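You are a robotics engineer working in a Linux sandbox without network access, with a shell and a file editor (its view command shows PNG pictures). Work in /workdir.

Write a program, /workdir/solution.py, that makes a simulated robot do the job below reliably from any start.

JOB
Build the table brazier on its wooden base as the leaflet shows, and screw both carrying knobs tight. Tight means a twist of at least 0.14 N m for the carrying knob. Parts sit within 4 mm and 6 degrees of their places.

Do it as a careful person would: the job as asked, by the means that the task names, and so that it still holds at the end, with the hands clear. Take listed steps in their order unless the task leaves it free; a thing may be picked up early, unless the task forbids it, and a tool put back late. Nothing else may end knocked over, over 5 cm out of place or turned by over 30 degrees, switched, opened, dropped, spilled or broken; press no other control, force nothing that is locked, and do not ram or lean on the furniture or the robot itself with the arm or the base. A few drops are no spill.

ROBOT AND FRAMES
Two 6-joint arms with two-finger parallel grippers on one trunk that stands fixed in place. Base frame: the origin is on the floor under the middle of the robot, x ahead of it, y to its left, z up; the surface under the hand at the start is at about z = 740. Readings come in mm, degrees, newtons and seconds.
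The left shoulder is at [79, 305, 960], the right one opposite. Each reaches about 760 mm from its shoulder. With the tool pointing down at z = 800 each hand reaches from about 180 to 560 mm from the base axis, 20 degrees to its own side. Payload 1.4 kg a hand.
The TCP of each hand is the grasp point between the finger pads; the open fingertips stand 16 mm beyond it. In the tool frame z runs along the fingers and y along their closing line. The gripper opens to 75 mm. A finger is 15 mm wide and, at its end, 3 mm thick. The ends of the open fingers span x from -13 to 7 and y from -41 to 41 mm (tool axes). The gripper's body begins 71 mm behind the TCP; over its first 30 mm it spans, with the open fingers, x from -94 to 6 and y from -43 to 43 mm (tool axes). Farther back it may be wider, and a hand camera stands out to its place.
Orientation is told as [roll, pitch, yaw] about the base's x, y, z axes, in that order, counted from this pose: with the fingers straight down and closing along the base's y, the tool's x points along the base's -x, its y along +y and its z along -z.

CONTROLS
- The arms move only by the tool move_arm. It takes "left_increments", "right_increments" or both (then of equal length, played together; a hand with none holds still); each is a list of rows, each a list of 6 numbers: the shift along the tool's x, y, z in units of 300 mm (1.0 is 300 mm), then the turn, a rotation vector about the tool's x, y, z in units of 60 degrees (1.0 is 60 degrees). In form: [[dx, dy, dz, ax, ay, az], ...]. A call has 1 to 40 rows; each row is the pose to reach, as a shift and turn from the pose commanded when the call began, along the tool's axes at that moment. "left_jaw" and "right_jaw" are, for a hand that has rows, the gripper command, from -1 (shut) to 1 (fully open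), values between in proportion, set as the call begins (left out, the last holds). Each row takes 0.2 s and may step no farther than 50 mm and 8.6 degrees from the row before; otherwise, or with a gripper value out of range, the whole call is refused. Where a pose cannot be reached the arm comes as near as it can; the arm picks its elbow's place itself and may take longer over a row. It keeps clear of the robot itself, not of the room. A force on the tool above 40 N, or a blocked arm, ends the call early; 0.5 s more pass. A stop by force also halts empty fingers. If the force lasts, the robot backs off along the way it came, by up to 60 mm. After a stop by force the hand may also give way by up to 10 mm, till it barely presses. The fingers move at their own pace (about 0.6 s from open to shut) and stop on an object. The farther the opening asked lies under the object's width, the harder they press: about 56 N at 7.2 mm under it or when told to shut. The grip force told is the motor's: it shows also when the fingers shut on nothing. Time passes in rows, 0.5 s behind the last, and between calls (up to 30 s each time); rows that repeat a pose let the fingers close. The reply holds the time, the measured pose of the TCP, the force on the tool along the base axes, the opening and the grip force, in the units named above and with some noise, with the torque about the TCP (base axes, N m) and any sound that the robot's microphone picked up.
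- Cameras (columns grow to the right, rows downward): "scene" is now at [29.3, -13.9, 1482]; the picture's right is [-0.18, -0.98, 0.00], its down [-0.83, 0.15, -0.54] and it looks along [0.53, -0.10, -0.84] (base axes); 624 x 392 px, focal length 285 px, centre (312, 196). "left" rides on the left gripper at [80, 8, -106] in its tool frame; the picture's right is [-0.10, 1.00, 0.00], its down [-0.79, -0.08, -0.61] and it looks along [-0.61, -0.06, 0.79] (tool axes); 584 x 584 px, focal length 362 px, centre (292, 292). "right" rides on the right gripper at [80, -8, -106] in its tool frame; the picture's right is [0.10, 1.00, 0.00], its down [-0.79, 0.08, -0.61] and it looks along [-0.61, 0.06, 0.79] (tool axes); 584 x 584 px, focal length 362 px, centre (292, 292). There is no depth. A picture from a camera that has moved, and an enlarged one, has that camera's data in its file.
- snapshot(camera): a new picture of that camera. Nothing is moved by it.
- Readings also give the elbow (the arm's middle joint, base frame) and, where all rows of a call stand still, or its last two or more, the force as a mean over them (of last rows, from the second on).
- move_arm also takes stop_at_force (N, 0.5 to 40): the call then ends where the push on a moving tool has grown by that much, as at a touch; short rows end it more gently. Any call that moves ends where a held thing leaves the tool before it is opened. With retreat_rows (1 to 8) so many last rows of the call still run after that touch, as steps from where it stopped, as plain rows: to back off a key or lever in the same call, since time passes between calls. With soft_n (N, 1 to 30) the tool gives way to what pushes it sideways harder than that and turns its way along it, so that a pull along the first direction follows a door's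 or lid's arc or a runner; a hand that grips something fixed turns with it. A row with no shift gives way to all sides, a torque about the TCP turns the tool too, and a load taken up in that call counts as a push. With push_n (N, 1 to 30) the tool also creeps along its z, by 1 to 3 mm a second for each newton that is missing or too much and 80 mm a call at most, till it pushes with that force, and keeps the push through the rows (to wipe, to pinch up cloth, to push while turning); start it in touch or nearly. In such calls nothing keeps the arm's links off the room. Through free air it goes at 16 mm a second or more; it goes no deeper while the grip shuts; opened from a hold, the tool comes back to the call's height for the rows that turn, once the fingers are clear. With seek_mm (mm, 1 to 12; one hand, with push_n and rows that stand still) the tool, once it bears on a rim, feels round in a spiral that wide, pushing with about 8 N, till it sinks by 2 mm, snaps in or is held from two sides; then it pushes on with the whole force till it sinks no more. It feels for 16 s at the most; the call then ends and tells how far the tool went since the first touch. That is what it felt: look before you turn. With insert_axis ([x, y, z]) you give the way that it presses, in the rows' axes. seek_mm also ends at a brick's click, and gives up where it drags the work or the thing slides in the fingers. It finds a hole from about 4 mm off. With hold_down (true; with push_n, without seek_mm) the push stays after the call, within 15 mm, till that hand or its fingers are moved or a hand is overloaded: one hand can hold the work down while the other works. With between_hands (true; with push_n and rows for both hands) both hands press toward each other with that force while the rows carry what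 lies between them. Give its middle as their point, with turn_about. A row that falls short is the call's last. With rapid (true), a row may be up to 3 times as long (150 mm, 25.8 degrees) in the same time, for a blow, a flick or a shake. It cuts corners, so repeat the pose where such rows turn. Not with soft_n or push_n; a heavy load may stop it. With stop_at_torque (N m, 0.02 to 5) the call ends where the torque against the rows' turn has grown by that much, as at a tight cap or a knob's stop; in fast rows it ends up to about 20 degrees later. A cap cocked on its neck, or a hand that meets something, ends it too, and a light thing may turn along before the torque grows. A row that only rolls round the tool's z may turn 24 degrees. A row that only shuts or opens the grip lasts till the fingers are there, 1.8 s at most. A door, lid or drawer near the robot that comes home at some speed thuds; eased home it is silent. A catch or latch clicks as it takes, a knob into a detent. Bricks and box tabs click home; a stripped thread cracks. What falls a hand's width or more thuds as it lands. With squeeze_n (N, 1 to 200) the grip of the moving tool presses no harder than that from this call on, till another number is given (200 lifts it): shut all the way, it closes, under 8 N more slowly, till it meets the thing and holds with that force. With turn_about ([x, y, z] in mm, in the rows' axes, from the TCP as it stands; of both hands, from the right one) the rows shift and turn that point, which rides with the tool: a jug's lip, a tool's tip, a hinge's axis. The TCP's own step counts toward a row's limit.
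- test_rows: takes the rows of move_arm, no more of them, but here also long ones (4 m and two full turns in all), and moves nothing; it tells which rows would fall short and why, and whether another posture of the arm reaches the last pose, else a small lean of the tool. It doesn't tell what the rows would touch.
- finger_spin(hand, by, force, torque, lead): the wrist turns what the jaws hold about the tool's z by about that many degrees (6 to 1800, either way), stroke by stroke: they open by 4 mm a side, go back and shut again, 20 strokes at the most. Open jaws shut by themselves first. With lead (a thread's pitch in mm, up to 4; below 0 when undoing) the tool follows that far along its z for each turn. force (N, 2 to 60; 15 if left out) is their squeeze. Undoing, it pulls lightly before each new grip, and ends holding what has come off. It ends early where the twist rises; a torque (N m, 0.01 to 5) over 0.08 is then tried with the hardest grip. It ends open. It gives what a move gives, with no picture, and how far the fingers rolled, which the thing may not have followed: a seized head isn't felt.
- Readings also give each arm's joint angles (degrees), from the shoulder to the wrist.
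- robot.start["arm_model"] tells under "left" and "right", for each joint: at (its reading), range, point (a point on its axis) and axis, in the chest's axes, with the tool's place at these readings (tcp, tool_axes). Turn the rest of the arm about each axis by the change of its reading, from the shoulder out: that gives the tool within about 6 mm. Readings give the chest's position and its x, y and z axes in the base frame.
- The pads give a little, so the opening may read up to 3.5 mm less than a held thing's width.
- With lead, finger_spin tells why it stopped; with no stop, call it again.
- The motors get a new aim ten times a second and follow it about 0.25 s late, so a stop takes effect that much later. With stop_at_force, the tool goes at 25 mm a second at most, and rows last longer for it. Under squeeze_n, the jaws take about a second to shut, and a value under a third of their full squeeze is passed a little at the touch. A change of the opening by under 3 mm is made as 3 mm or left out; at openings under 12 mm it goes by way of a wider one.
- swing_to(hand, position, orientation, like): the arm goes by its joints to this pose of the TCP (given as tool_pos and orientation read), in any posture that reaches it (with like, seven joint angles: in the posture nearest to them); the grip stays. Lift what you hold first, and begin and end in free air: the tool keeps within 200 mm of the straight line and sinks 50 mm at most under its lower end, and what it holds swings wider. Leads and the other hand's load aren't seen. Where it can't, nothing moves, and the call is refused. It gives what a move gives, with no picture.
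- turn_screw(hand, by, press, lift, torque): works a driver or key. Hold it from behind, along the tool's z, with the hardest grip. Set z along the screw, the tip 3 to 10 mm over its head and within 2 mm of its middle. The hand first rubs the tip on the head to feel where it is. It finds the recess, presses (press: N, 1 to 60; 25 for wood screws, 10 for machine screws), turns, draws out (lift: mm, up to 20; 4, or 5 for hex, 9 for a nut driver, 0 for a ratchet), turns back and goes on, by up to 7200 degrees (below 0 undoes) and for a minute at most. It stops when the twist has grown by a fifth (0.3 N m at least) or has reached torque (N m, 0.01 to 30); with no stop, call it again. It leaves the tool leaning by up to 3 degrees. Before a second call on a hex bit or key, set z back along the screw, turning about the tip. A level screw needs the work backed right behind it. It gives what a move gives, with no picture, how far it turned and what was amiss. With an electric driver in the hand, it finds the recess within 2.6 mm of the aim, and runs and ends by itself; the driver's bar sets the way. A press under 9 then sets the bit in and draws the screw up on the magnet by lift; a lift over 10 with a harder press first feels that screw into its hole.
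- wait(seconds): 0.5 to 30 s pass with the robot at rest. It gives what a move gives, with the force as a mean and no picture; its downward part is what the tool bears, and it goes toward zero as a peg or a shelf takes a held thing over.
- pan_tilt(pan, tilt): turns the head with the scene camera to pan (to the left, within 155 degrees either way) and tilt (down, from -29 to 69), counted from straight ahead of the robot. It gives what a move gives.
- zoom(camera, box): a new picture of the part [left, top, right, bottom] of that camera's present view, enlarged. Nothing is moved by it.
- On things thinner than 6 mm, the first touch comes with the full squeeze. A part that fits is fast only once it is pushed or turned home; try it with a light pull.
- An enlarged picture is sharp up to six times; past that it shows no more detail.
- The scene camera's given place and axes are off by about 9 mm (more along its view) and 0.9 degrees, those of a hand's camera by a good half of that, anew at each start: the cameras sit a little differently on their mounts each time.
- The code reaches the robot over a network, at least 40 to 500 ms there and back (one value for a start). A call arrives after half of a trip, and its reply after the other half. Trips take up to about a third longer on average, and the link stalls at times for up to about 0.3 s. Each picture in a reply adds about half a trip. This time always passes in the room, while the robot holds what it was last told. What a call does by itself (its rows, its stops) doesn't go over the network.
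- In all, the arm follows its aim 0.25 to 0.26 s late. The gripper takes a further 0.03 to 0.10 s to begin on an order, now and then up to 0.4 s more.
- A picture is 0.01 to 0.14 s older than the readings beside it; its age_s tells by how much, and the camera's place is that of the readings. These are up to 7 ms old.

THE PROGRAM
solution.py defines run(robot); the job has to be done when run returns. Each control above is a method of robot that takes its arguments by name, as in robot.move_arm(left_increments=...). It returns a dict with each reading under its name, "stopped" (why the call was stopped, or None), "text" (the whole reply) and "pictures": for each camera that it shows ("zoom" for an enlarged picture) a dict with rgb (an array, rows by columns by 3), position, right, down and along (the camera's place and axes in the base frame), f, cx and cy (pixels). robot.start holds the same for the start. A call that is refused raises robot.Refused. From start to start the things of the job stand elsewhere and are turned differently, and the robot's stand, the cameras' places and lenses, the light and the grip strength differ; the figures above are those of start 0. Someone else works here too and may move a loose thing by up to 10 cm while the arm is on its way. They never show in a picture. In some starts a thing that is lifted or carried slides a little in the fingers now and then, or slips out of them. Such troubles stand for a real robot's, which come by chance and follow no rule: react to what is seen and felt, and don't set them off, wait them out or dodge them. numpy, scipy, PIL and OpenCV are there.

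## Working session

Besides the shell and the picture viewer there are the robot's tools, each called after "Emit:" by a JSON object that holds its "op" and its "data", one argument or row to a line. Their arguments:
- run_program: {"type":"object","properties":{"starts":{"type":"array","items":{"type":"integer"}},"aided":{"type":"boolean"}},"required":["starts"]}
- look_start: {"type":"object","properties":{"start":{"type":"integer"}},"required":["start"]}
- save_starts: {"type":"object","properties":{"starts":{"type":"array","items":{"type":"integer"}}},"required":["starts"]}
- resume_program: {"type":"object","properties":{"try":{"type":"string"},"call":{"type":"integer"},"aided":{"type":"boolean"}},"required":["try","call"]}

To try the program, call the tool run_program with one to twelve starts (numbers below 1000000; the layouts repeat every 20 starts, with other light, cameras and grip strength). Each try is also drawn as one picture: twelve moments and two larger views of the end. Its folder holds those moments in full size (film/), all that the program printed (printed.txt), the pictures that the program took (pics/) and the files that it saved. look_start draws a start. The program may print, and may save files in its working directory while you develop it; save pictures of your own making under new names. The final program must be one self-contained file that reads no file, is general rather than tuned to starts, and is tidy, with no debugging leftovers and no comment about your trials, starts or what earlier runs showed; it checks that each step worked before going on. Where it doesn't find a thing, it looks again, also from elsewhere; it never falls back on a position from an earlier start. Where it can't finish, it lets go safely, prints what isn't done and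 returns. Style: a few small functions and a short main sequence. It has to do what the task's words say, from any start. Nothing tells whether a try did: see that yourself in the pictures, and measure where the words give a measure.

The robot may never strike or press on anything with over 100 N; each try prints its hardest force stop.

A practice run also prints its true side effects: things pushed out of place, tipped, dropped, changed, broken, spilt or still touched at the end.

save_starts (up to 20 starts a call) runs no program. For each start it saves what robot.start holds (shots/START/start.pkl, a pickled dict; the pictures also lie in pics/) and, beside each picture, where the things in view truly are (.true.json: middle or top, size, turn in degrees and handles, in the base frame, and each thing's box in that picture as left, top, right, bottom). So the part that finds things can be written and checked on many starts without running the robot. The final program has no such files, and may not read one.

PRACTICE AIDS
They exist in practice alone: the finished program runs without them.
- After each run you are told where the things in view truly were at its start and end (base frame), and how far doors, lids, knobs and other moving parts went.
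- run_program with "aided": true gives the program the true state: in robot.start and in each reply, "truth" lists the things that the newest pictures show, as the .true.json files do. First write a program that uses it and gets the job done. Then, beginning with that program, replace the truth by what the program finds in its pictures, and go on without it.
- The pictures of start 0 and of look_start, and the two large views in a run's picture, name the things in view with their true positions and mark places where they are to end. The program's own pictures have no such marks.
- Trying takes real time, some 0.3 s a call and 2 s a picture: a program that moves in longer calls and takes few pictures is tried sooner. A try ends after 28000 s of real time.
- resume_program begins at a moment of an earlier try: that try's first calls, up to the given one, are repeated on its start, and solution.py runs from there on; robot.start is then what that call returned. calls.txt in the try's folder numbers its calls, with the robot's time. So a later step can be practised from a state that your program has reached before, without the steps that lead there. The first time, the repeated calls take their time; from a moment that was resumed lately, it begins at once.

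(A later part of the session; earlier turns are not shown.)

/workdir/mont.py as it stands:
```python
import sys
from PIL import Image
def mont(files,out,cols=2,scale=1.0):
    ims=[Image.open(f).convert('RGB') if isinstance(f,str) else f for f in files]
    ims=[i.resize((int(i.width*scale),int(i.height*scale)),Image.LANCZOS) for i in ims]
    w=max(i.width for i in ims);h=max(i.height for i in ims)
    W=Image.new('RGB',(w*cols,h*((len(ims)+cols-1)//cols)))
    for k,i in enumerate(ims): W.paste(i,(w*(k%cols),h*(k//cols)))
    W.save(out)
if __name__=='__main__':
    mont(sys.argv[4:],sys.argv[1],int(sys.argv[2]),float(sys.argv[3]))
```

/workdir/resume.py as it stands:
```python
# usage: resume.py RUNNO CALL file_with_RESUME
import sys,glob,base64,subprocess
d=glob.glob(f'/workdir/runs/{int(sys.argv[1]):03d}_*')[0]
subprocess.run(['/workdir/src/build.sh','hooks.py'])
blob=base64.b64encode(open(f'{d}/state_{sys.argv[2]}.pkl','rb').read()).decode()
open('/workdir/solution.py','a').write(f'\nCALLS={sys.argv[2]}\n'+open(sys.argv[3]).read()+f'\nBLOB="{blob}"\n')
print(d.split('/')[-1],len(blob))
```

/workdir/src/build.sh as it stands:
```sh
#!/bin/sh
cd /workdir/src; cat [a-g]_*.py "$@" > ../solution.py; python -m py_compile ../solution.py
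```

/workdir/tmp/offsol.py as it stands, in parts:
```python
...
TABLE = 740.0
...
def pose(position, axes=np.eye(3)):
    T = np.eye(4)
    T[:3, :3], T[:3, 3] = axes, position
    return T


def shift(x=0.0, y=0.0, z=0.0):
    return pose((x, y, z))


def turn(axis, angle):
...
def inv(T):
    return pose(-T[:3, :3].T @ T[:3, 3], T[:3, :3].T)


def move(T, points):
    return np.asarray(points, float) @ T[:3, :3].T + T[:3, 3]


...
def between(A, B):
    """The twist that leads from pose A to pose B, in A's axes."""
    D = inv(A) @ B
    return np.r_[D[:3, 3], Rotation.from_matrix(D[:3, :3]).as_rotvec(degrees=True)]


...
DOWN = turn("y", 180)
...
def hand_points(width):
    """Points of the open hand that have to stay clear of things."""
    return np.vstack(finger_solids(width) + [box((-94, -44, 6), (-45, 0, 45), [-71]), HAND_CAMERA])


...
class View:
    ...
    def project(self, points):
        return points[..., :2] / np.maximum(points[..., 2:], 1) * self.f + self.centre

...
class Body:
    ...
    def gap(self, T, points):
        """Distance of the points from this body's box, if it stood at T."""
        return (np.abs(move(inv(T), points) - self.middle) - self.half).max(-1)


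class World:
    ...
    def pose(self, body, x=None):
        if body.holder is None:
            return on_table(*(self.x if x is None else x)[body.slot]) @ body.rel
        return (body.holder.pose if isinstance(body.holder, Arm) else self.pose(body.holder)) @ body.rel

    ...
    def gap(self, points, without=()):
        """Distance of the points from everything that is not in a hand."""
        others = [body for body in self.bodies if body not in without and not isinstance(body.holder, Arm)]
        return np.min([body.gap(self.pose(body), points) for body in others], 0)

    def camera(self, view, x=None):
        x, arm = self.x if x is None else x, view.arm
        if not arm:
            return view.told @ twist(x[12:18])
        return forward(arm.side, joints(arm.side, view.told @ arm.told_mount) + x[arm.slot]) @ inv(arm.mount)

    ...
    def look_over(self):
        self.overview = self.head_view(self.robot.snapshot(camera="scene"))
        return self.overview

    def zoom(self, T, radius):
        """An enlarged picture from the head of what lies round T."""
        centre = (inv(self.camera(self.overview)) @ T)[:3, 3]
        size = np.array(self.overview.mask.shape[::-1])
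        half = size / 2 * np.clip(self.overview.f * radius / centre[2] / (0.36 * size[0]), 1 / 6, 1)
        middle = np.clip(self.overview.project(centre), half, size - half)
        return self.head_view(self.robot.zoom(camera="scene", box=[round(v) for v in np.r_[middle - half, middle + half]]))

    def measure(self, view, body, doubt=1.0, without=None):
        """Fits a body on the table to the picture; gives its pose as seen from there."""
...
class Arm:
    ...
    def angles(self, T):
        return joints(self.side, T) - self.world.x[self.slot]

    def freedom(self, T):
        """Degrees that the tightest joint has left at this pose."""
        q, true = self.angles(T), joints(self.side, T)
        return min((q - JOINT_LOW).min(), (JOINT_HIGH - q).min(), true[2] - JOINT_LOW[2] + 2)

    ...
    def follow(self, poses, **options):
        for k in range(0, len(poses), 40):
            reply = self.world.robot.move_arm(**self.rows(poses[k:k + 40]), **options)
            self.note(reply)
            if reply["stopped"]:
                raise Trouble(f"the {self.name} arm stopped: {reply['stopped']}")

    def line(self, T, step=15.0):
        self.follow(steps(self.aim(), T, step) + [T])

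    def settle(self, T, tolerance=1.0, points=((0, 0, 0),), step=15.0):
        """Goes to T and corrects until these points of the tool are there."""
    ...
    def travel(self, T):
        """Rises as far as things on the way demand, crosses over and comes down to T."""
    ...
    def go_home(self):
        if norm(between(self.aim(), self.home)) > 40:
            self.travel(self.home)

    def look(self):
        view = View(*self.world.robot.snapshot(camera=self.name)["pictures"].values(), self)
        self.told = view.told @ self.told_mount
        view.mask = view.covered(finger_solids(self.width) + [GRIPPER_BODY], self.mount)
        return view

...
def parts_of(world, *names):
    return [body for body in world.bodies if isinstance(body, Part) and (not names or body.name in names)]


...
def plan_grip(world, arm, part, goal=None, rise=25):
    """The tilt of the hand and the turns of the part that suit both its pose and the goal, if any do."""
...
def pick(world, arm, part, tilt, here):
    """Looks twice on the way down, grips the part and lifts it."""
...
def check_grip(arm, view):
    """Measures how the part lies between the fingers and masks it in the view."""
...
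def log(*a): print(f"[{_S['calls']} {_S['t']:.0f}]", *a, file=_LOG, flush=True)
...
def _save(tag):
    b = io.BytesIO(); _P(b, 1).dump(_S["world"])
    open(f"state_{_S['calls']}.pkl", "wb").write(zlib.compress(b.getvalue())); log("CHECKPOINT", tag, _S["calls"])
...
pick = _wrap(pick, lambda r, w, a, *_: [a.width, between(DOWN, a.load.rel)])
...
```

View /workdir/runs/012_start33/film.png

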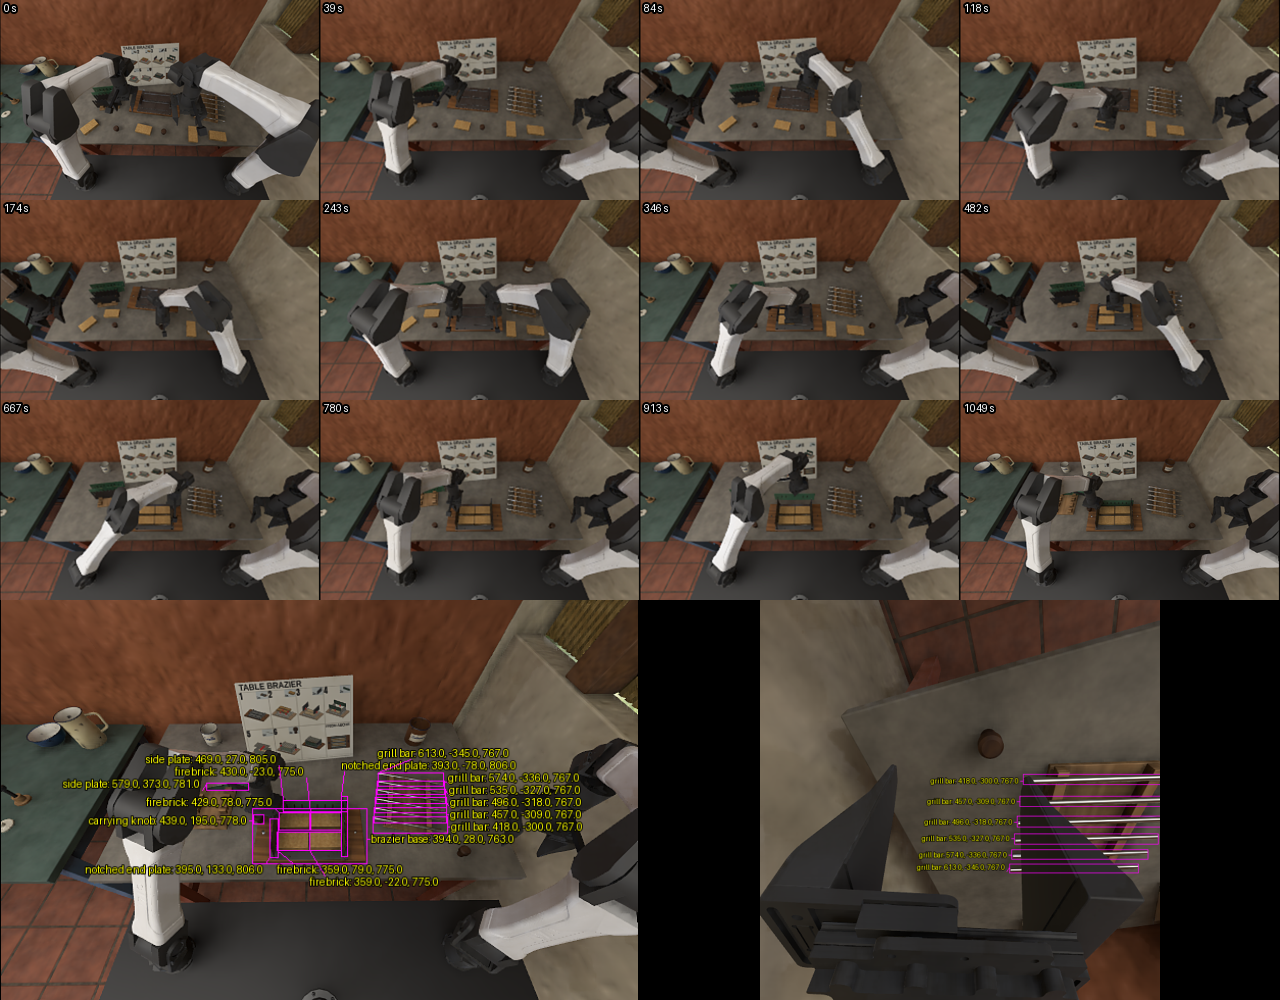

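```bash
cd /workdir/runs/012*; python /workdir/mont.py /workdir/tmp/m.png 3 0.9 f004.jpg f006.jpg f008.jpg pics/583_zoom.png pics/585_zoom.png pics/587_zoom.png; sed -n '/^\[530/,/^\[534/p' log.txt | grep -vE "^(right|chest|head)" | cut -c1-250
```

```text
[530 1015] time_s: 1014.8
left_tool_pos: [399.2, 172.6, 811.7]
left_orientation: [-4.2, 2.0, 91.2]
left_wrist_force: [5.0, -1.2, 9.4]
left_mean force: [-1.5, 1.16, 9.01]
left_wrist_torque: [0.16, 0.34, 0.13]
left_width: 30.4
left_grip_force: 60.3
left_joint angles: [13.5, 24.0, 0.0, 116.6, 34.8, 89.1, 104.8]
left_elbow: [184.2, 269.9, 1201.1]
left joints allow a turn about the tool's z of: [230.0, -10.0]
the left tool went since the first touch: [0.3, 0.1, 0.2]
[530 1015] seek knob [ 2.2  2.2 10.5] lag [  1.5  -2.6 -12.9   1.2   1.9   0.8] F [5.0, -1.2, 9.4] T [0.16, 0.34, 0.13] w 30.4 60.3
[532 1038] STOP the grip shut on nothing
[532 1038] time_s: 1038.4
left_tool_pos: [436.9, 192.9, 816.3]
left_orientation: [3.1, 1.9, -104.3]
left_wrist_force: [1.2, 0.2, -0.2]
left_mean force: [0.48, -0.16, -0.17]
left_wrist_torque: [0.02, 0.01, 0.04]
left_width: 0.0
left_grip_force: 45.9
left_joint angles: [23.2, 33.3, 0.0, 100.4, 43.5, 92.4, -81.1]
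left_elbow: [212.0, 235.0, 1181.1]
fingers rolled: 134.0
strokes: 2
stopped: the grip shut on nothing
[532 1038] spin knob [-22.2  43.1  15.7] lag [0. 0. 0. 0. 0. 0.] F [1.2, 0.2, -0.2] T [0.02, 0.01, 0.04] w 0.0 45.9
[534 1041] STOP the jaws are shut, and hold nothing
```

View /workdir/tmp/m.png

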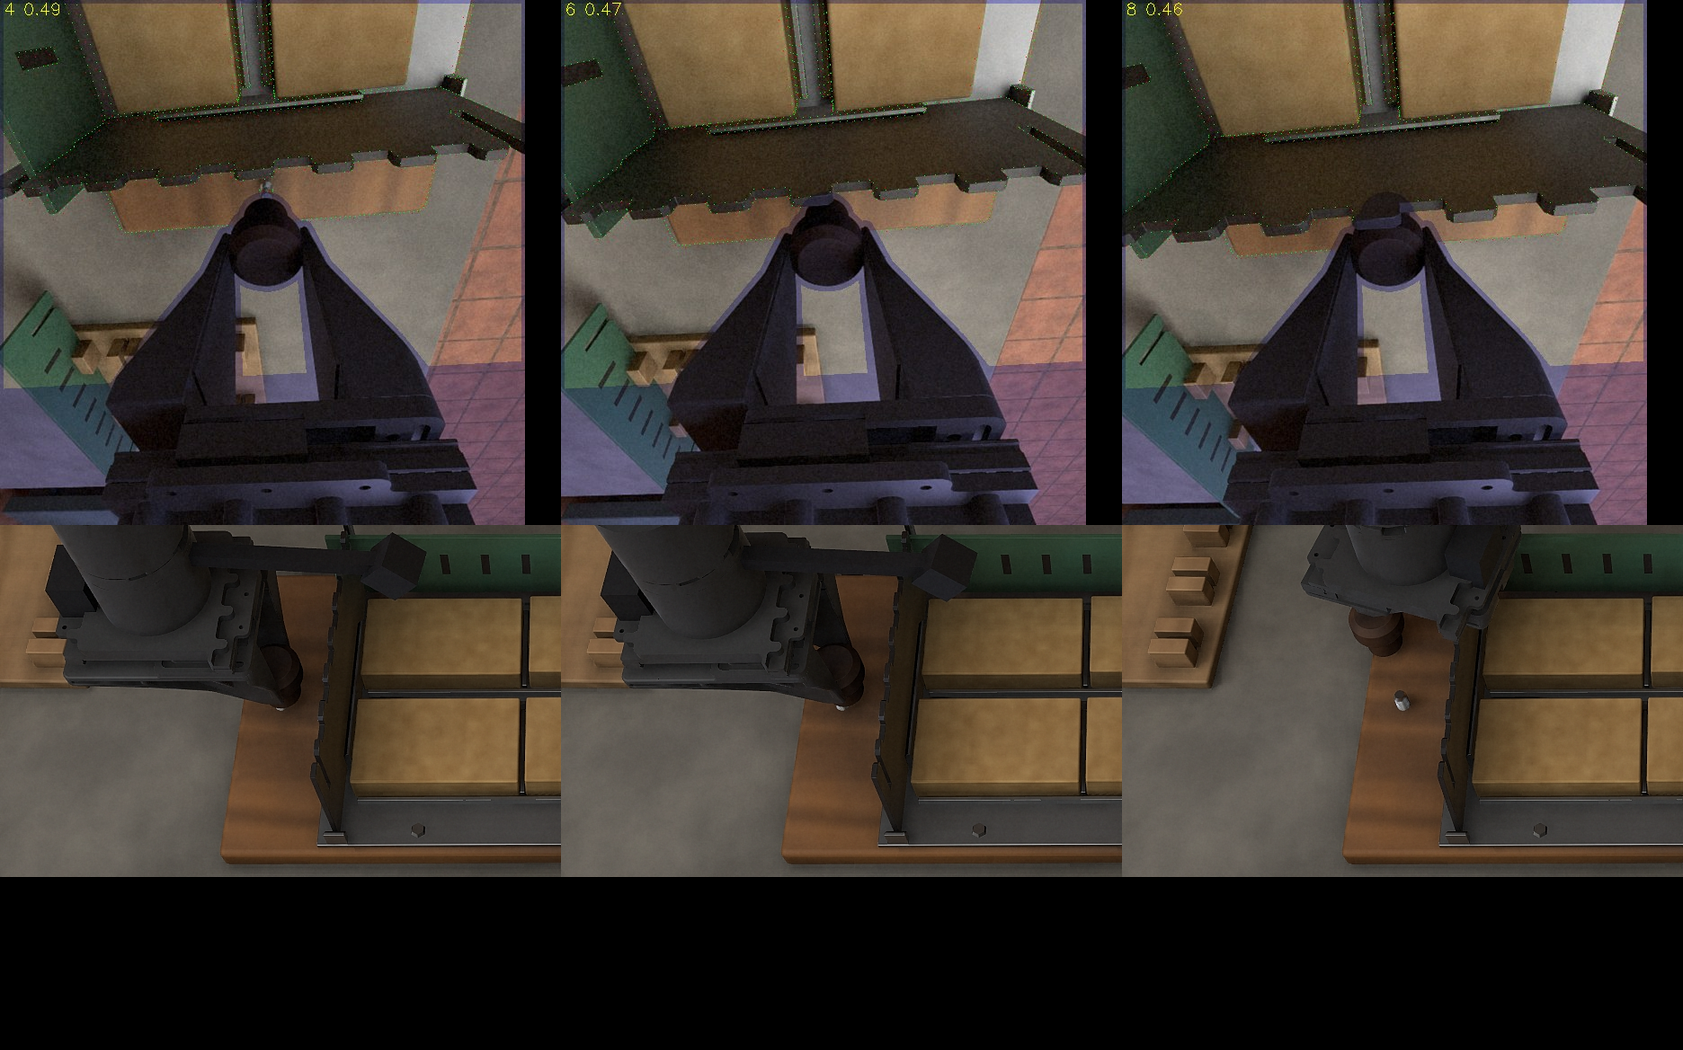

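```bash
cd /workdir; cat > tmp/r1.py <<'EOF'
def RESUME(w):
    robot = w.robot
    for p in parts_of(w)[:7]: p.rel = min((p.place @ S for S in p.turns), key=lambda T: norm(between(T, p.rel)))
    arm = w.arms[1]; knob = parts_of(w, "carrying knob")[0]
    plan = plan_grip(w, arm, knob); pick(w, arm, knob, *plan[:2])
    def tool(seat, h, yaw):
        K = pose(seat[:3, 3]) @ shift(z=h) @ turn("z", yaw)
        return K @ inv(knob.rel)
    seat = w.pose(w.base) @ knob.place
    arm.travel(tool(seat, 35, 98))
    for h in (24, 20):
        view = check_grip(arm, arm.look()); seat = w.measure(view, w.base) @ knob.place
        arm.settle(tool(seat, h, 98), 0.7, move(knob.rel, [(0, 0, 0)]))
    def show(tag):
        r = _S["reply"]
        log(tag, "knob", move(inv(seat), (arm.pose @ knob.rel)[None, :3, 3])[0], "lag", between(arm.command, arm.told), "F", r["left_wrist_force"], "T", r["left_wrist_torque"], "w", r["left_width"], r["left_grip_force"])
    arm.line(tool(seat, 6, 98), 3); show("down")
    w.look_over(); w.zoom(seat, 40)
    tight = 0
    for k in range(130):
        h = 6 if k < 10 else 2
        arm.follow([tool(seat, h + 3, 98)] * (3 if k else 1) + [tool(seat, h, y) for y in (98, 78, 58, 58)], left_jaw=-1); show(f"turn {k}")
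        if abs(between(arm.command, arm.told)[5]) > 2.5:
            tight += 1; log(_S["reply"]["text"]); w.zoom(seat, 40)
            if tight == 1: _save("tight")
            break
        arm.follow([tool(seat, h + 3, y) for y in (58, 58, 58, 78, 98)], left_jaw=41 / 37.5 - 1)
        if k % 9 == 8: show("open"); w.zoom(seat, 40)
EOF
python resume.py 11 502 tmp/r1.py
```

```text
011_start33 181984
```

Emit:
{"op": "resume_program", "data": {
  "try": "011_start33",
  "call": 502
}}

```text
start 33: the program ran to its end; ended at 1540 s after 301 calls; force stops 0; side effects: none; picture: runs/013_start33/film.png
truly, at the start (base frame, mm): brazier base middle [540.0, 36.0, 763.0], turned -97.0 degrees; firebrick middle [348.0, 450.0, 751.0], turned 139.0 degrees; firebrick middle [336.0, 105.0, 751.0], turned -103.0 degrees; firebrick middle [310.0, -198.0, 751.0], turned -6.0 degrees; firebrick middle [300.0, -346.0, 751.0], turned -97.0 degrees; notched end plate middle [506.0, 364.0, 792.0], turned -82.0 degrees; side plate middle [597.0, 377.0, 781.0], turned -82.0 degrees; notched end plate middle [551.0, 370.0, 792.0], turned -82.0 degrees; side plate middle [642.0, 383.0, 781.0], turned -82.0 degrees; grill bar middle [418.0, -300.0, 767.0], turned -103.0 degrees; grill bar middle [457.0, -309.0, 767.0], turned -103.0 degrees; grill bar middle [496.0, -318.0, 767.0], turned -103.0 degrees; grill bar middle [535.0, -327.0, 767.0], turned -103.0 degrees; grill bar middle [574.0, -336.0, 767.0], turned -103.0 degrees; grill bar middle [613.0, -345.0, 767.0], turned -103.0 degrees; carrying knob middle [334.0, 275.0, 758.0], turned 90.0 degrees
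truly, at the end (base frame, mm): brazier base middle [394.0, 28.0, 763.0], turned -90.0 degrees; firebrick middle [429.0, 78.0, 775.0], turned 90.0 degrees; firebrick middle [359.0, 79.0, 775.0], turned -90.0 degrees; firebrick middle [430.0, -23.0, 775.0], turned 90.0 degrees; firebrick middle [359.0, -22.0, 775.0], turned 90.0 degrees; notched end plate middle [393.0, -78.0, 806.0], turned -1.0 degrees; side plate middle [468.0, 27.0, 805.0], turned -90.0 degrees; notched end plate middle [394.0, 134.0, 806.0], turned -1.0 degrees; side plate middle [579.0, 373.0, 781.0], turned -91.0 degrees; grill bar middle [418.0, -300.0, 767.0], turned -103.0 degrees; grill bar middle [457.0, -309.0, 767.0], turned -103.0 degrees; grill bar middle [496.0, -318.0, 767.0], turned -103.0 degrees; grill bar middle [535.0, -327.0, 767.0], turned -103.0 degrees; grill bar middle [574.0, -336.0, 767.0], turned -103.0 degrees; grill bar middle [613.0, -345.0, 767.0], turned -103.0 degrees; carrying knob middle [400.0, 336.0, 755.0], turned 172.0 degrees
```

```bash
cd /workdir/runs/013*; cut -c1-200 log.txt | sed -n 8,62p; ls pics | grep png | tr '\n' ' '
```

```text
[515 981]    fit 3 n=2 share 0.61 w 94 d [-0.2 -0.1  0.1  0.   0.2  0. ] sd [0.5 0.2 0.7 0.3 0.6 0.3] 0.3s
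[515 981]    fit 4 n=55 share 0.48 w 759 d [ 2.1 -2.1  1.1 -0.3 -0.6 -0.4] sd [0.1 0.1 0.2 0.1 0.1 0.1] 0.8s
[522 989]    settle 7 err [ 0.  -0.1  0.1 -0.2 -0.1  0.1] bias [-0.4  0.3 -0.4 -0.   0.1  0.2] q [ -15.   22.  102.   53.   -1. -115.]
[523 989]    fit 5 n=2 share 0.54 w 94 d [-0.  -0.   0.   0.  -0.1  0. ] sd [0.5 0.2 0.8 0.3 0.7 0.3] 0.3s
[523 989]    fit 6 n=55 share 0.46 w 719 d [ 1.2 -1.5  1.4 -0.2 -0.6 -0.4] sd [0.1 0.1 0.2 0.1 0.1 0.1] 0.8s
[526 994]    settle 3 err [ 0.4  0.5 -0.1 -0.2 -0.2  0.2] bias [-0.8  0.5  1.5  0.1  0.3  0.2] q [ -14.   22.  102.   53.   -1. -114.]
[527 995] down knob [ 0.6  0.7 10.8] lag [ 1.5 -1.3 -6.3 -0.1 -0.3  0.1] F [0.5, 0.0, 4.3] T [0.12, 0.13, 0.01] w 30.4 60.1
[530 998] turn 0 knob [ 1.9 -2.4 10.8] lag [ 2.9  0.6 -6.4  0.   0.6 -0.1] F [-1.8, 0.7, 3.1] T [0.07, 0.02, 0.05] w 30.4 60.7
[532 1002] turn 1 knob [-0.3  1.6  5.8] lag [-0.4 -1.5 -1.3  0.2 -0.1 -0.3] F [-8.7, 1.8, 1.6] T [0.0, -0.14, 0.06] w 0.0 29.9
[534 1006] turn 2 knob [-0.5  2.4  6.2] lag [-1.  -1.9 -1.7  0.6 -0.2 -0.1] F [-2.5, 0.9, -0.6] T [0.02, -0.08, 0.04] w 0.0 37.1
[536 1010] turn 3 knob [-0.6  1.4  5. ] lag [-0.6 -1.  -0.5  0.5 -0.1 -0.3] F [-2.0, 0.4, 0.3] T [-0.02, -0.06, 0.01] w 0.0 37.7
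[538 1014] turn 4 knob [-0.4  1.3  5.5] lag [-0.5 -1.2 -0.9  0.2 -0.  -0.3] F [-3.3, 0.0, 1.1] T [-0.01, 0.0, -0.01] w 0.0 33.3
[540 1018] turn 5 knob [-0.5  2.3  5.9] lag [-1.  -1.9 -1.4  0.3 -0.1 -0.4] F [7.6, -2.1, -1.7] T [0.12, 0.15, 0.09] w 0.0 39.3
[542 1023] turn 6 knob [-0.5  3.2  7.5] lag [-1.4 -2.8 -2.9  0.3 -0.2 -0.3] F [8.2, -1.6, -1.2] T [0.03, 0.16, 0.08] w 0.0 35.3
[544 1027] turn 7 knob [0.5 2.4 6.4] lag [-0.2 -2.3 -1.9  0.6 -0.1 -0.3] F [-2.0, -0.6, 0.4] T [-0.02, -0.05, 0.02] w 0.0 29.6
[546 1031] turn 8 knob [0.2 1.9 5.7] lag [-0.1 -1.8 -1.2  0.5 -0.2 -0.2] F [-2.2, 0.3, -0.5] T [-0.01, -0.05, 0.03] w 0.0 39.0
[547 1033] open knob [-0.6 -1.4  5.6] lag [-0.2  0.7  1.9 -0.4 -0.2  0.3] F [-3.9, 2.8, 0.2] T [-0.06, -0.14, -0.08] w 41.0 0.0
[549 1035] turn 9 knob [0.2 2.5 5.8] lag [-0.4 -2.3 -1.3  0.5 -0.2 -0.2] F [-2.4, 0.0, -0.2] T [0.03, -0.09, 0.03] w 0.0 33.2
[551 1039] turn 10 knob [0.1 1.9 2.6] lag [-0.1 -1.8 -2.2  0.5 -0.2  0. ] F [0.0, -0.3, 0.5] T [-0.03, -0.01, 0.02] w 0.0 35.3
[553 1043] turn 11 knob [-0.6  1.9  2.3] lag [-0.9 -1.5 -1.8  0.4 -0.  -0.3] F [3.9, -1.5, 0.5] T [0.1, 0.07, 0.1] w 0.0 29.0
[555 1048] turn 12 knob [-1.1  2.2  2.4] lag [-1.5 -1.5 -1.8  0.3 -0.1 -0.3] F [-5.0, 0.2, 1.3] T [0.03, -0.02, 0.07] w 0.0 29.7
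[557 1052] turn 13 knob [0.6 1.1 2.5] lag [ 0.6 -1.5 -2.1  0.3 -0.1 -0.2] F [-2.1, 1.1, -0.2] T [-0.03, -0.05, -0.02] w 0.0 37.0
[559 1056] turn 14 knob [-0.2  0.6  2.7] lag [ 0.1 -0.8 -2.2  0.1 -0.1 -0.3] F [-3.8, 0.2, 0.3] T [-0.04, -0.04, 0.03] w 0.0 30.0
[561 1060] turn 15 knob [0.1 1.6 2.9] lag [-0.1 -1.5 -2.5  0.6 -0.2 -0.2] F [-1.9, 0.4, -0.6] T [-0.05, -0.04, 0.02] w 0.0 38.4
[563 1064] turn 16 knob [-0.4  0.9  3. ] lag [-0.2 -0.8 -2.5  0.2 -0.1 -0.3] F [-0.6, 0.7, -0.1] T [0.02, -0.05, 0.02] w 0.0 30.4
[565 1069] turn 17 knob [0.1 1.6 3.3] lag [-0.2 -1.7 -2.8  0.3 -0.  -0.1] F [-2.3, 0.1, 0.2] T [-0.02, -0.05, -0.01] w 0.0 31.4
[566 1070] open knob [-0.4 -1.8  3.3] lag [-0.   0.9  0.3 -0.6 -0.2  0.1] F [3.0, 0.3, -1.4] T [-0.03, -0.02, -0.1] w 41.4 0.0
[568 1073] turn 18 knob [0.1 1.  3. ] lag [ 0.1 -1.2 -2.5  0.2 -0.  -0.4] F [-2.2, -0.2, -0.1] T [-0.02, -0.03, -0.01] w 0.0 29.3
[570 1077] turn 19 knob [0.1 2.5 4. ] lag [-0.6 -2.5 -3.5  0.3 -0.1 -0.2] F [0.1, -0.3, 0.2] T [0.04, 0.02, 0.02] w 0.0 31.6
[572 1081] turn 20 knob [-0.6  0.   3.8] lag [-0.  -0.  -3.3  0.2 -0.   0. ] F [-8.3, 0.6, 0.2] T [0.04, -0.12, 0.06] w 0.0 29.7
[574 1086] turn 21 knob [-0.5  1.5  3.3] lag [-0.6 -1.2 -2.9  0.5 -0.1 -0.4] F [-2.4, 0.8, 0.0] T [-0.01, -0.04, -0.01] w 0.0 31.2
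[576 1090] turn 22 knob [0.1 1.4 2.9] lag [ 0.1 -1.4 -2.5  0.6 -0.2 -0.3] F [-1.0, 0.4, 0.1] T [0.02, -0.03, 0.0] w 0.0 38.9
[578 1094] turn 23 knob [0.1 1.9 4.1] lag [-0.2 -1.8 -3.7  0.5 -0.2 -0.4] F [-1.8, 0.5, 0.0] T [-0.02, -0.05, -0.03] w 0.0 40.1
[580 1098] turn 24 knob [0.6 0.5 3.4] lag [ 0.9 -1.  -3.   0.3 -0.1 -0.3] F [-8.2, 2.8, 0.6] T [0.03, -0.11, 0.02] w 0.0 40.0
[582 1102] turn 25 knob [-0.5  1.4  3.2] lag [-0.5 -1.4 -2.7  0.1 -0.2 -0.1] F [-3.0, 0.5, -0.3] T [0.01, -0.09, 0.03] w 0.0 39.5
[584 1106] turn 26 knob [-0.4  0.8  3.1] lag [-0.1 -0.9 -2.6  0.1 -0.2 -0.1] F [-3.6, 0.2, 0.2] T [-0.03, -0.06, 0.01] w 0.0 30.0
[585 1108] open knob [-0.2 -2.1  3.4] lag [ 0.2  1.2  0.2 -0.6 -0.4  0.1] F [2.1, 1.0, 2.3] T [-0.05, 0.14, -0.13] w 41.0 0.0
[587 1111] turn 27 knob [-0.   1.3  3.7] lag [-0.1 -1.5 -3.2  0.1 -0.1 -0.1] F [-2.6, 1.2, 0.7] T [0.02, -0.09, 0.06] w 0.0 34.9
[589 1115] turn 28 knob [-0.4  1.7  3.4] lag [-0.5 -1.5 -3.   0.4 -0.2 -0.2] F [-1.7, 0.3, 0.3] T [0.03, -0.07, 0.03] w 0.0 31.8
[591 1119] turn 29 knob [-0.9  1.3  3.7] lag [-0.9 -1.  -3.2  0.2 -0.  -0.2] F [-1.7, 0.0, 0.5] T [0.05, -0.09, 0.05] w 0.0 30.7
[593 1123] turn 30 knob [-0.2  1.7  4.1] lag [-0.5 -1.4 -3.7  0.6 -0.1 -0.3] F [-1.6, -0.2, 2.2] T [0.1, -0.02, 0.09] w 0.0 35.0
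[595 1128] turn 31 knob [-0.6  1.6  3.9] lag [-0.7 -1.4 -3.5  0.3 -0.2 -0.3] F [6.8, -2.0, -2.7] T [0.0, 0.09, 0.11] w 0.0 33.8
[597 1132] turn 32 knob [0.2 1.1 4. ] lag [ 0.2 -1.4 -3.5  0.2 -0.1 -0.2] F [-1.6, -0.1, 0.3] T [0.0, -0.09, 0.02] w 0.0 30.2
[599 1136] turn 33 knob [0.7 0.3 4.3] lag [ 1.2 -1.  -3.9  0.1 -0.2 -0.4] F [-3.9, 1.6, 0.0] T [-0.08, -0.08, 0.04] w 0.0 32.8
[601 1140] turn 34 knob [0.6 1.1 4.1] lag [ 0.7 -1.3 -3.7  0.6 -0.3  0. ] F [-0.7, 0.6, -0.1] T [0.0, 0.02, 0.03] w 0.0 30.2
[603 1144] turn 35 knob [-1.2  1.2  5. ] lag [-1.1 -0.7 -4.5  0.2 -0.1 -0.3] F [-8.6, 1.7, 0.5] T [0.05, -0.15, 0.09] w 0.0 38.5
[604 1146] open knob [-0.1 -1.1  5.5] lag [ 0.5  0.3 -1.9 -0.5 -0.4  0.2] F [5.7, -0.3, -3.1] T [-0.08, -0.01, -0.08] w 41.4 0.2
[606 1149] turn 36 knob [-0.1  1.9  4.6] lag [-0.3 -1.8 -4.2  0.5 -0.3 -0.2] F [-1.2, 0.6, 0.6] T [-0.02, 0.01, 0.02] w 0.0 30.2
[608 1153] turn 37 knob [0.1 1.1 5. ] lag [ 0.  -1.3 -4.6  0.3 -0.   0. ] F [-3.0, 0.3, 0.4] T [-0.02, -0.06, 0.01] w 0.0 32.3
[610 1157] turn 38 knob [-0.6  1.4  5.2] lag [-0.7 -1.2 -4.7  0.2 -0.1 -0.2] F [-2.6, 0.6, 0.8] T [-0.01, -0.03, 0.0] w 0.0 35.4
[612 1161] turn 39 knob [-0.5  1.8  5.2] lag [-0.7 -1.4 -4.9  0.7 -0.3 -0.2] F [-1.9, 0.4, 0.7] T [0.0, -0.07, 0.02] w 0.0 39.7
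[614 1166] turn 40 knob [-0.   1.4  5.6] lag [-0.2 -1.6 -5.2  0.3 -0.1  0. ] F [-1.9, 1.1, 0.7] T [-0.02, -0.03, 0.04] w 0.0 29.8
[616 1169] turn 41 knob [-0.   0.6  5. ] lag [ 0.3 -0.8 -4.6  0.4 -0.3  0. ] F [-5.3, 2.2, 0.8] T [0.04, -0.1, -0.07] w 0.0 30.0
[618 1174] turn 42 knob [-0.3  1.5  5.3] lag [-0.4 -1.3 -4.9  0.5 -0.2  0. ] F [-2.2, 0.5, 0.0] T [-0.03, -0.07, 0.06] w 0.0 37.0
[620 1178] turn 43 knob [0.2 1.4 4.9] lag [ 0.1 -1.7 -4.5  0.2 -0.1 -0.3] F [-1.3, -0.9, -0.4] T [0.02, -0.06, 0.02] w 0.0 31.9
556_left.png 559_left.png 561_left.png 569_left.png 577_left.png 582_scene.png 583_zoom.png 602_zoom.png 622_zoom.png 642_zoom.png 661_zoom.png 681_zoom.png 700_zoom.png 720_zoom.png 740_zoom.png 759_zoom.png 779_zoom.png 798_zoom.png 818_zoom.png 837_zoom.png 857_zoom.png 
```

```bash
cd /workdir/runs/013*; ls ../002*/pics ../003*/pics | tr '\n' ' '; python /workdir/mont.py /workdir/tmp/m.png 2 1.3 pics/583_zoom.png pics/602_zoom.png ../002*/pics/*zoom.png  film/$(ls film | tail -1); ls film
```

```text
../002_start0/pics: 000_left.json 000_left.png 000_right.json 000_right.png 000_scene.json 000_scene.png 001_zoom.json 001_zoom.png  ../003_start0/pics: 000_left.json 000_left.png 000_right.json 000_right.png 000_scene.json 000_scene.png 001_zoom.json 001_zoom.png 002_zoom.json 002_zoom.png 003_zoom.json 003_zoom.png 004_zoom.json 004_zoom.png 005_zoom.json 005_zoom.png 006_zoom.json 006_zoom.png 007_zoom.json 007_zoom.png 008_zoom.json 008_zoom.png 009_zoom.json 009_zoom.png 010_zoom.json 010_zoom.png 011_zoom.json 011_zoom.png 012_left.json 012_left.png 00_954s.png
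01_996s.png
02_1050s.png
03_1106s.png
04_1165s.png
05_1228s.png
06_1228s.png
07_1293s.png
08_1363s.png
09_1436s.png
10_1513s.png
11_1540s.png
```

View /workdir/tmp/m.png

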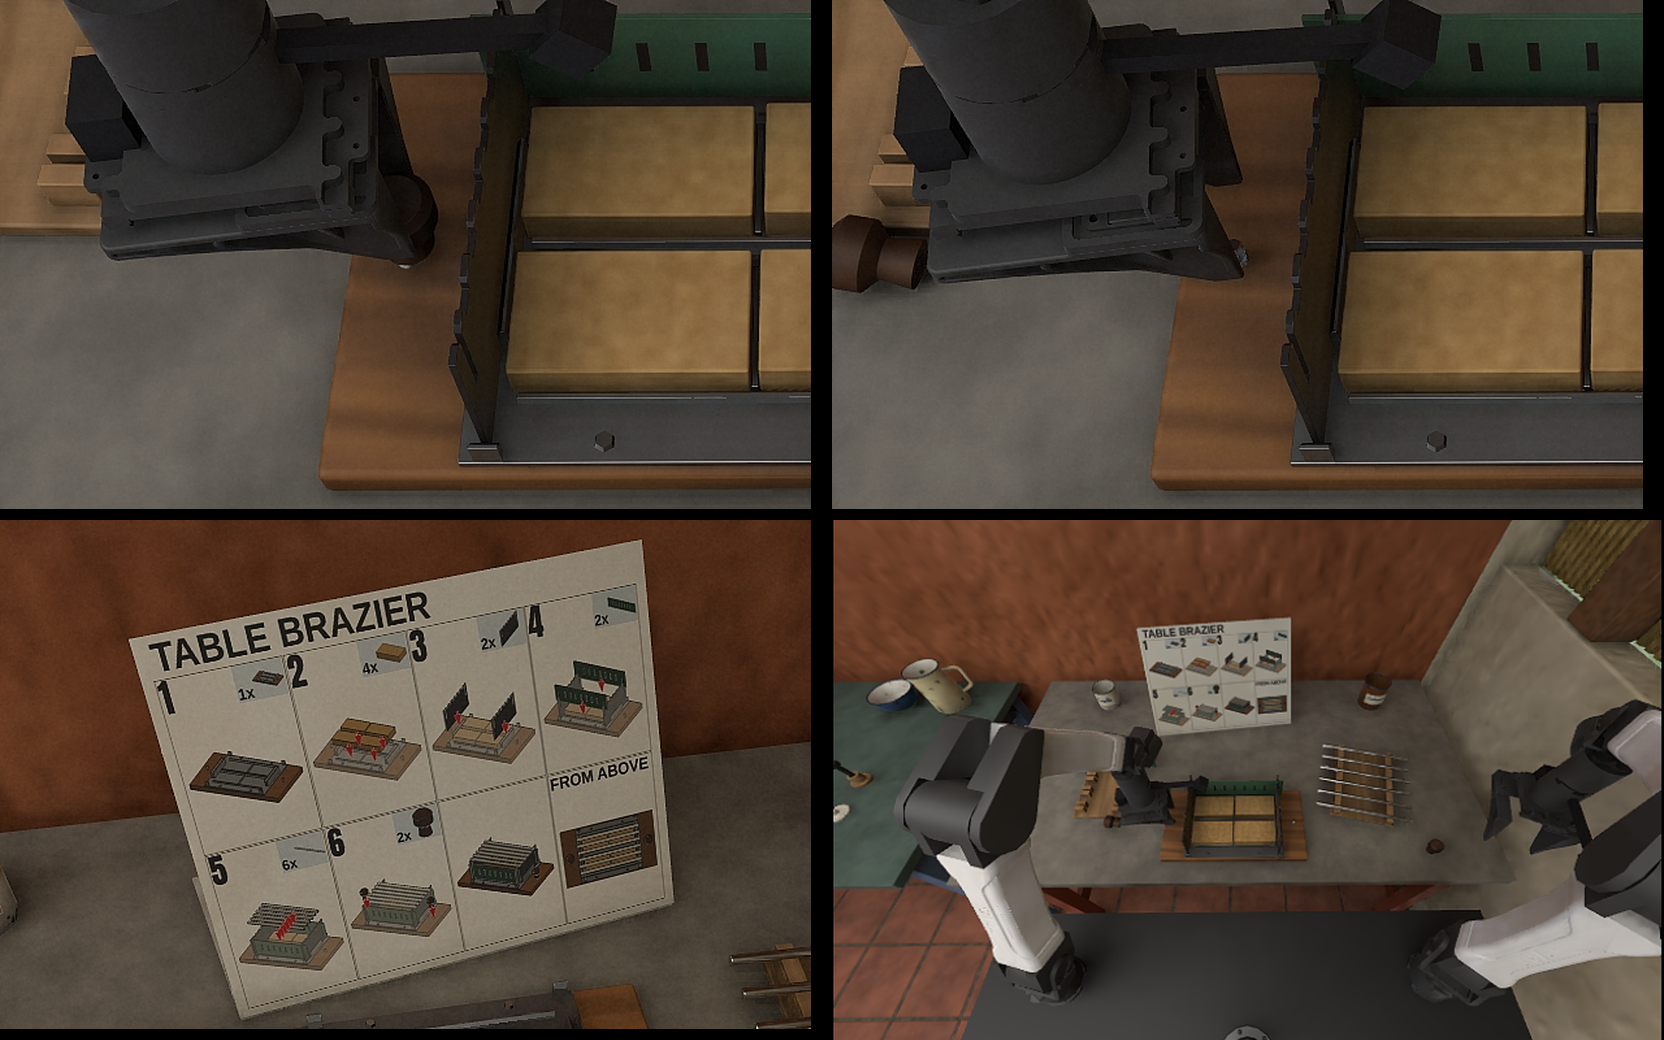

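```bash
cd /workdir; cat > tmp/common.py <<'EOF'
def viewpoint(w, arm, target, eye, prefer=0):
    z = np.subtract(target, eye); z = z / norm(z); best = None
    for roll in range(0, 360, 5):
        x = np.cross(z, (0, 0, 1.)); x /= norm(x)
        C = pose(eye, np.c_[x, np.cross(z, x), z]) @ turn("z", roll) @ turn("x", -22)
        T = C @ arm.mount
        pts = move(T, hand_points(75))
        s = min(arm.freedom(T), w.gap(pts).min() - 10, pts[:, 2].min() - TABLE - 10)
        if best is None or s > best[0]: best = s, T
    log("viewpoint", best[0], arm.angles(best[1])); return best[1]
def handzoom(w, arm, point, half=60):
    v = arm.look(); c = v.project(move(inv(w.camera(v)), [point]))[0]; c = np.clip(c, half, 584 - half)
    w.robot.zoom(camera=arm.name, box=[int(x) for x in np.r_[c - half, c + half]])
    return c
EOF
cat tmp/common.py > tmp/r1.py; cat >> tmp/r1.py <<'EOF'
def RESUME(w):
    robot = w.robot
    for p in parts_of(w)[:7]: p.rel = min((p.place @ S for S in p.turns), key=lambda T: norm(between(T, p.rel)))
    arm, other = w.arms[1], w.arms[-1]; knob = parts_of(w, "carrying knob")[0]
    plan = plan_grip(w, arm, knob); pick(w, arm, knob, *plan[:2])
    def tool(seat, h, yaw, dx=0, dy=0):
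        K = pose(seat[:3, 3]) @ shift(dx, dy, h) @ turn("z", yaw)
        return K @ inv(knob.rel)
    seat = w.pose(w.base) @ knob.place
    H = pose((330, 130, 960)) @ turn("x", -65) @ turn("z", -60) @ DOWN
    log("H", arm.freedom(H)); arm.travel(H)
    foot = (arm.pose @ knob.rel)[:3, 3]
    other.travel(viewpoint(w, other, foot, foot + (-40, -190, -10))); handzoom(w, other, foot)
    other.go_home()
    arm.travel(tool(seat, 35, 90))
    for h in (24, 20):
        view = check_grip(arm, arm.look()); seat = w.measure(view, w.base) @ knob.place
        arm.settle(tool(seat, h, 90), 0.7, move(knob.rel, [(0, 0, 0)]))
    tip = seat[:3, 3] + (0, 0, 12)
    other.travel(viewpoint(w, other, tip, tip + (-185, -35, 50))); c = handzoom(w, other, tip, 49)
    def show(tag):
        r = _S["reply"]
        log(tag, "knob", move(inv(pose(seat[:3, 3])), (arm.pose @ knob.rel)[None, :3, 3])[0], "lag", between(arm.command, arm.told), "F", r["left_wrist_force"], "T", r["left_wrist_torque"], "w", r["left_width"])
    def zm(): robot.zoom(camera="right", box=[int(x) for x in np.r_[c - 49, c + 49]])
    w.seat, w.c = seat, c; _save("hover")
    for dx, dy in ((0, 0), (2, 0), (-2, 0), (0, 2), (0, -2), (4, 0), (-4, 0), (0, 4), (0, -4), (7, 0)):
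        arm.settle(tool(seat, 17, 90, dx, dy), 0.7, move(knob.rel, [(0, 0, 0)]))
        arm.line(tool(seat, 6, 90, dx, dy), 3); show(f"down {dx} {dy}"); zm()
        arm.line(tool(seat, 20, 90, dx, dy), 5)
EOF
python resume.py 11 502 tmp/r1.py
```

```text
011_start33 181984
```

Emit:
{"op": "resume_program", "data": {
  "try": "011_start33",
  "call": 502
}}

```text
start 33: the program ran to its end; ended at 1124 s after 126 calls; force stops 0; side effects: grill knob0 is still touched; picture: runs/014_start33/film.png
truly, at the start (base frame, mm): brazier base middle [540.0, 36.0, 763.0], turned -97.0 degrees; firebrick middle [348.0, 450.0, 751.0], turned 139.0 degrees; firebrick middle [336.0, 105.0, 751.0], turned -103.0 degrees; firebrick middle [310.0, -198.0, 751.0], turned -6.0 degrees; firebrick middle [300.0, -346.0, 751.0], turned -97.0 degrees; notched end plate middle [506.0, 364.0, 792.0], turned -82.0 degrees; side plate middle [597.0, 377.0, 781.0], turned -82.0 degrees; notched end plate middle [551.0, 370.0, 792.0], turned -82.0 degrees; side plate middle [642.0, 383.0, 781.0], turned -82.0 degrees; grill bar middle [418.0, -300.0, 767.0], turned -103.0 degrees; grill bar middle [457.0, -309.0, 767.0], turned -103.0 degrees; grill bar middle [496.0, -318.0, 767.0], turned -103.0 degrees; grill bar middle [535.0, -327.0, 767.0], turned -103.0 degrees; grill bar middle [574.0, -336.0, 767.0], turned -103.0 degrees; grill bar middle [613.0, -345.0, 767.0], turned -103.0 degrees; carrying knob middle [334.0, 275.0, 758.0], turned 90.0 degrees
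truly, at the end (base frame, mm): brazier base middle [394.0, 28.0, 763.0], turned -90.0 degrees; firebrick middle [429.0, 78.0, 775.0], turned 90.0 degrees; firebrick middle [359.0, 79.0, 775.0], turned -90.0 degrees; firebrick middle [430.0, -23.0, 775.0], turned 90.0 degrees; firebrick middle [359.0, -22.0, 775.0], turned 90.0 degrees; notched end plate middle [393.0, -78.0, 806.0], turned -1.0 degrees; side plate middle [468.0, 27.0, 805.0], turned -90.0 degrees; notched end plate middle [394.0, 134.0, 806.0], turned -1.0 degrees; side plate middle [579.0, 373.0, 781.0], turned -91.0 degrees; grill bar middle [418.0, -300.0, 767.0], turned -103.0 degrees; grill bar middle [457.0, -309.0, 767.0], turned -103.0 degrees; grill bar middle [496.0, -318.0, 767.0], turned -103.0 degrees; grill bar middle [535.0, -327.0, 767.0], turned -103.0 degrees; grill bar middle [574.0, -336.0, 767.0], turned -103.0 degrees; grill bar middle [613.0, -345.0, 767.0], turned -103.0 degrees; carrying knob middle [397.0, 175.0, 793.0], turned -179.0 degrees
```

```bash
cd /workdir/runs/014*; cut -c1-200 log.txt | grep -vE "settle" | tail -24; python /workdir/mont.py /workdir/tmp/m.png 4 0.7 $(ls pics/*zoom.png | head -12)
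```

```text
[605 1103] TEXT left hand out of reach, approached as far as the arm can: row 1 (row 1: the arm would meet the other arm; short by 5.0 mm and 0.0 degrees)
[606 1104] TEXT left hand out of reach, approached as far as the arm can: row 1 (row 1: the arm would meet the other arm; short by 10.0 mm and 0.0 degrees)
[607 1105] TEXT left hand out of reach, approached as far as the arm can: row 1 (row 1: the arm would meet the other arm; short by 11.0 mm and 0.0 degrees)
[608 1106] TEXT left hand out of reach, approached as far as the arm can: row 1 (row 1: the arm would meet the other arm; short by 10.0 mm and 0.0 degrees)
[609 1107] TEXT left hand out of reach, approached as far as the arm can: row 1 (row 1: the arm would meet the other arm; short by 10.0 mm and 0.0 degrees)
[610 1108] TEXT left hand out of reach, approached as far as the arm can: row 1 (row 1: the arm would meet the other arm; short by 11.0 mm and 0.0 degrees)
[611 1108] TEXT left hand out of reach, approached as far as the arm can: row 1 (row 1: the arm would meet the other arm; short by 11.0 mm and 0.0 degrees)
[612 1109] TEXT left hand out of reach, approached as far as the arm can: row 1 (row 1: the arm would meet the other arm; short by 11.0 mm and 0.0 degrees)
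[613 1110] TEXT left hand out of reach, approached as far as the arm can: row 1 (row 1: the arm would meet the other arm; short by 10.0 mm and 0.0 degrees)
[614 1112] down 0 -4 knob [ 1.2 -2.1 12.2] lag [-1.9 -1.4 -6.2  0.1 -0.   0.1] F [-0.1, 0.8, 0.3] T [0.02, 0.04, -0.03] w 30.4
[616 1114] TEXT left hand out of reach, approached as far as the arm can: row 1 (row 1: the arm would meet the other arm; short by 4.0 mm and 0.0 degrees)
[617 1114] TEXT left hand out of reach, approached as far as the arm can: row 1 (row 1: the arm would meet the other arm; short by 8.0 mm and 0.0 degrees)
[618 1115] TEXT left hand out of reach, approached as far as the arm can: row 1 (row 1: the arm would meet the other arm; short by 13.0 mm and 0.0 degrees)
[619 1116] TEXT left hand out of reach, approached as far as the arm can: row 1 (row 1: the arm would meet the other arm; short by 14.0 mm and 0.0 degrees)
[620 1117] TEXT left hand out of reach, approached as far as the arm can: row 1 (row 1: the arm would meet the other arm; short by 15.0 mm and 0.0 degrees)
[621 1118] TEXT left hand out of reach, approached as far as the arm can: row 1 (row 1: the arm would meet the other arm; short by 14.0 mm and 0.0 degrees)
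[622 1119] TEXT left hand out of reach, approached as far as the arm can: row 1 (row 1: the arm would meet the other arm; short by 14.0 mm and 0.0 degrees)
[623 1120] TEXT left hand out of reach, approached as far as the arm can: row 1 (row 1: the arm would meet the other arm; short by 14.0 mm and 0.0 degrees)
[624 1121] TEXT left hand out of reach, approached as far as the arm can: row 1 (row 1: the arm would meet the other arm; short by 14.0 mm and 0.0 degrees)
[625 1122] TEXT left hand out of reach, approached as far as the arm can: row 1 (row 1: the arm would meet the other arm; short by 14.0 mm and 0.0 degrees)
[626 1123] TEXT left hand out of reach, approached as far as the arm can: row 3 (row 3: the arm would meet the other arm; short by 4.0 mm and 0.0 degrees)
[626 1123] down 7 0 knob [ 1.3 -1.1 10.7] lag [0. 0. 0. 0. 0. 0.] F [-3.2, 0.9, 2.8] T [0.07, -0.05, 0.01] w 30.4
[628 1124] TEXT left hand out of reach, approached as far as the arm can: row 1 (row 1: the arm would meet the other arm; short by 3.0 mm and 0.0 degrees)
[628 1124] cpu 3.399949648
```

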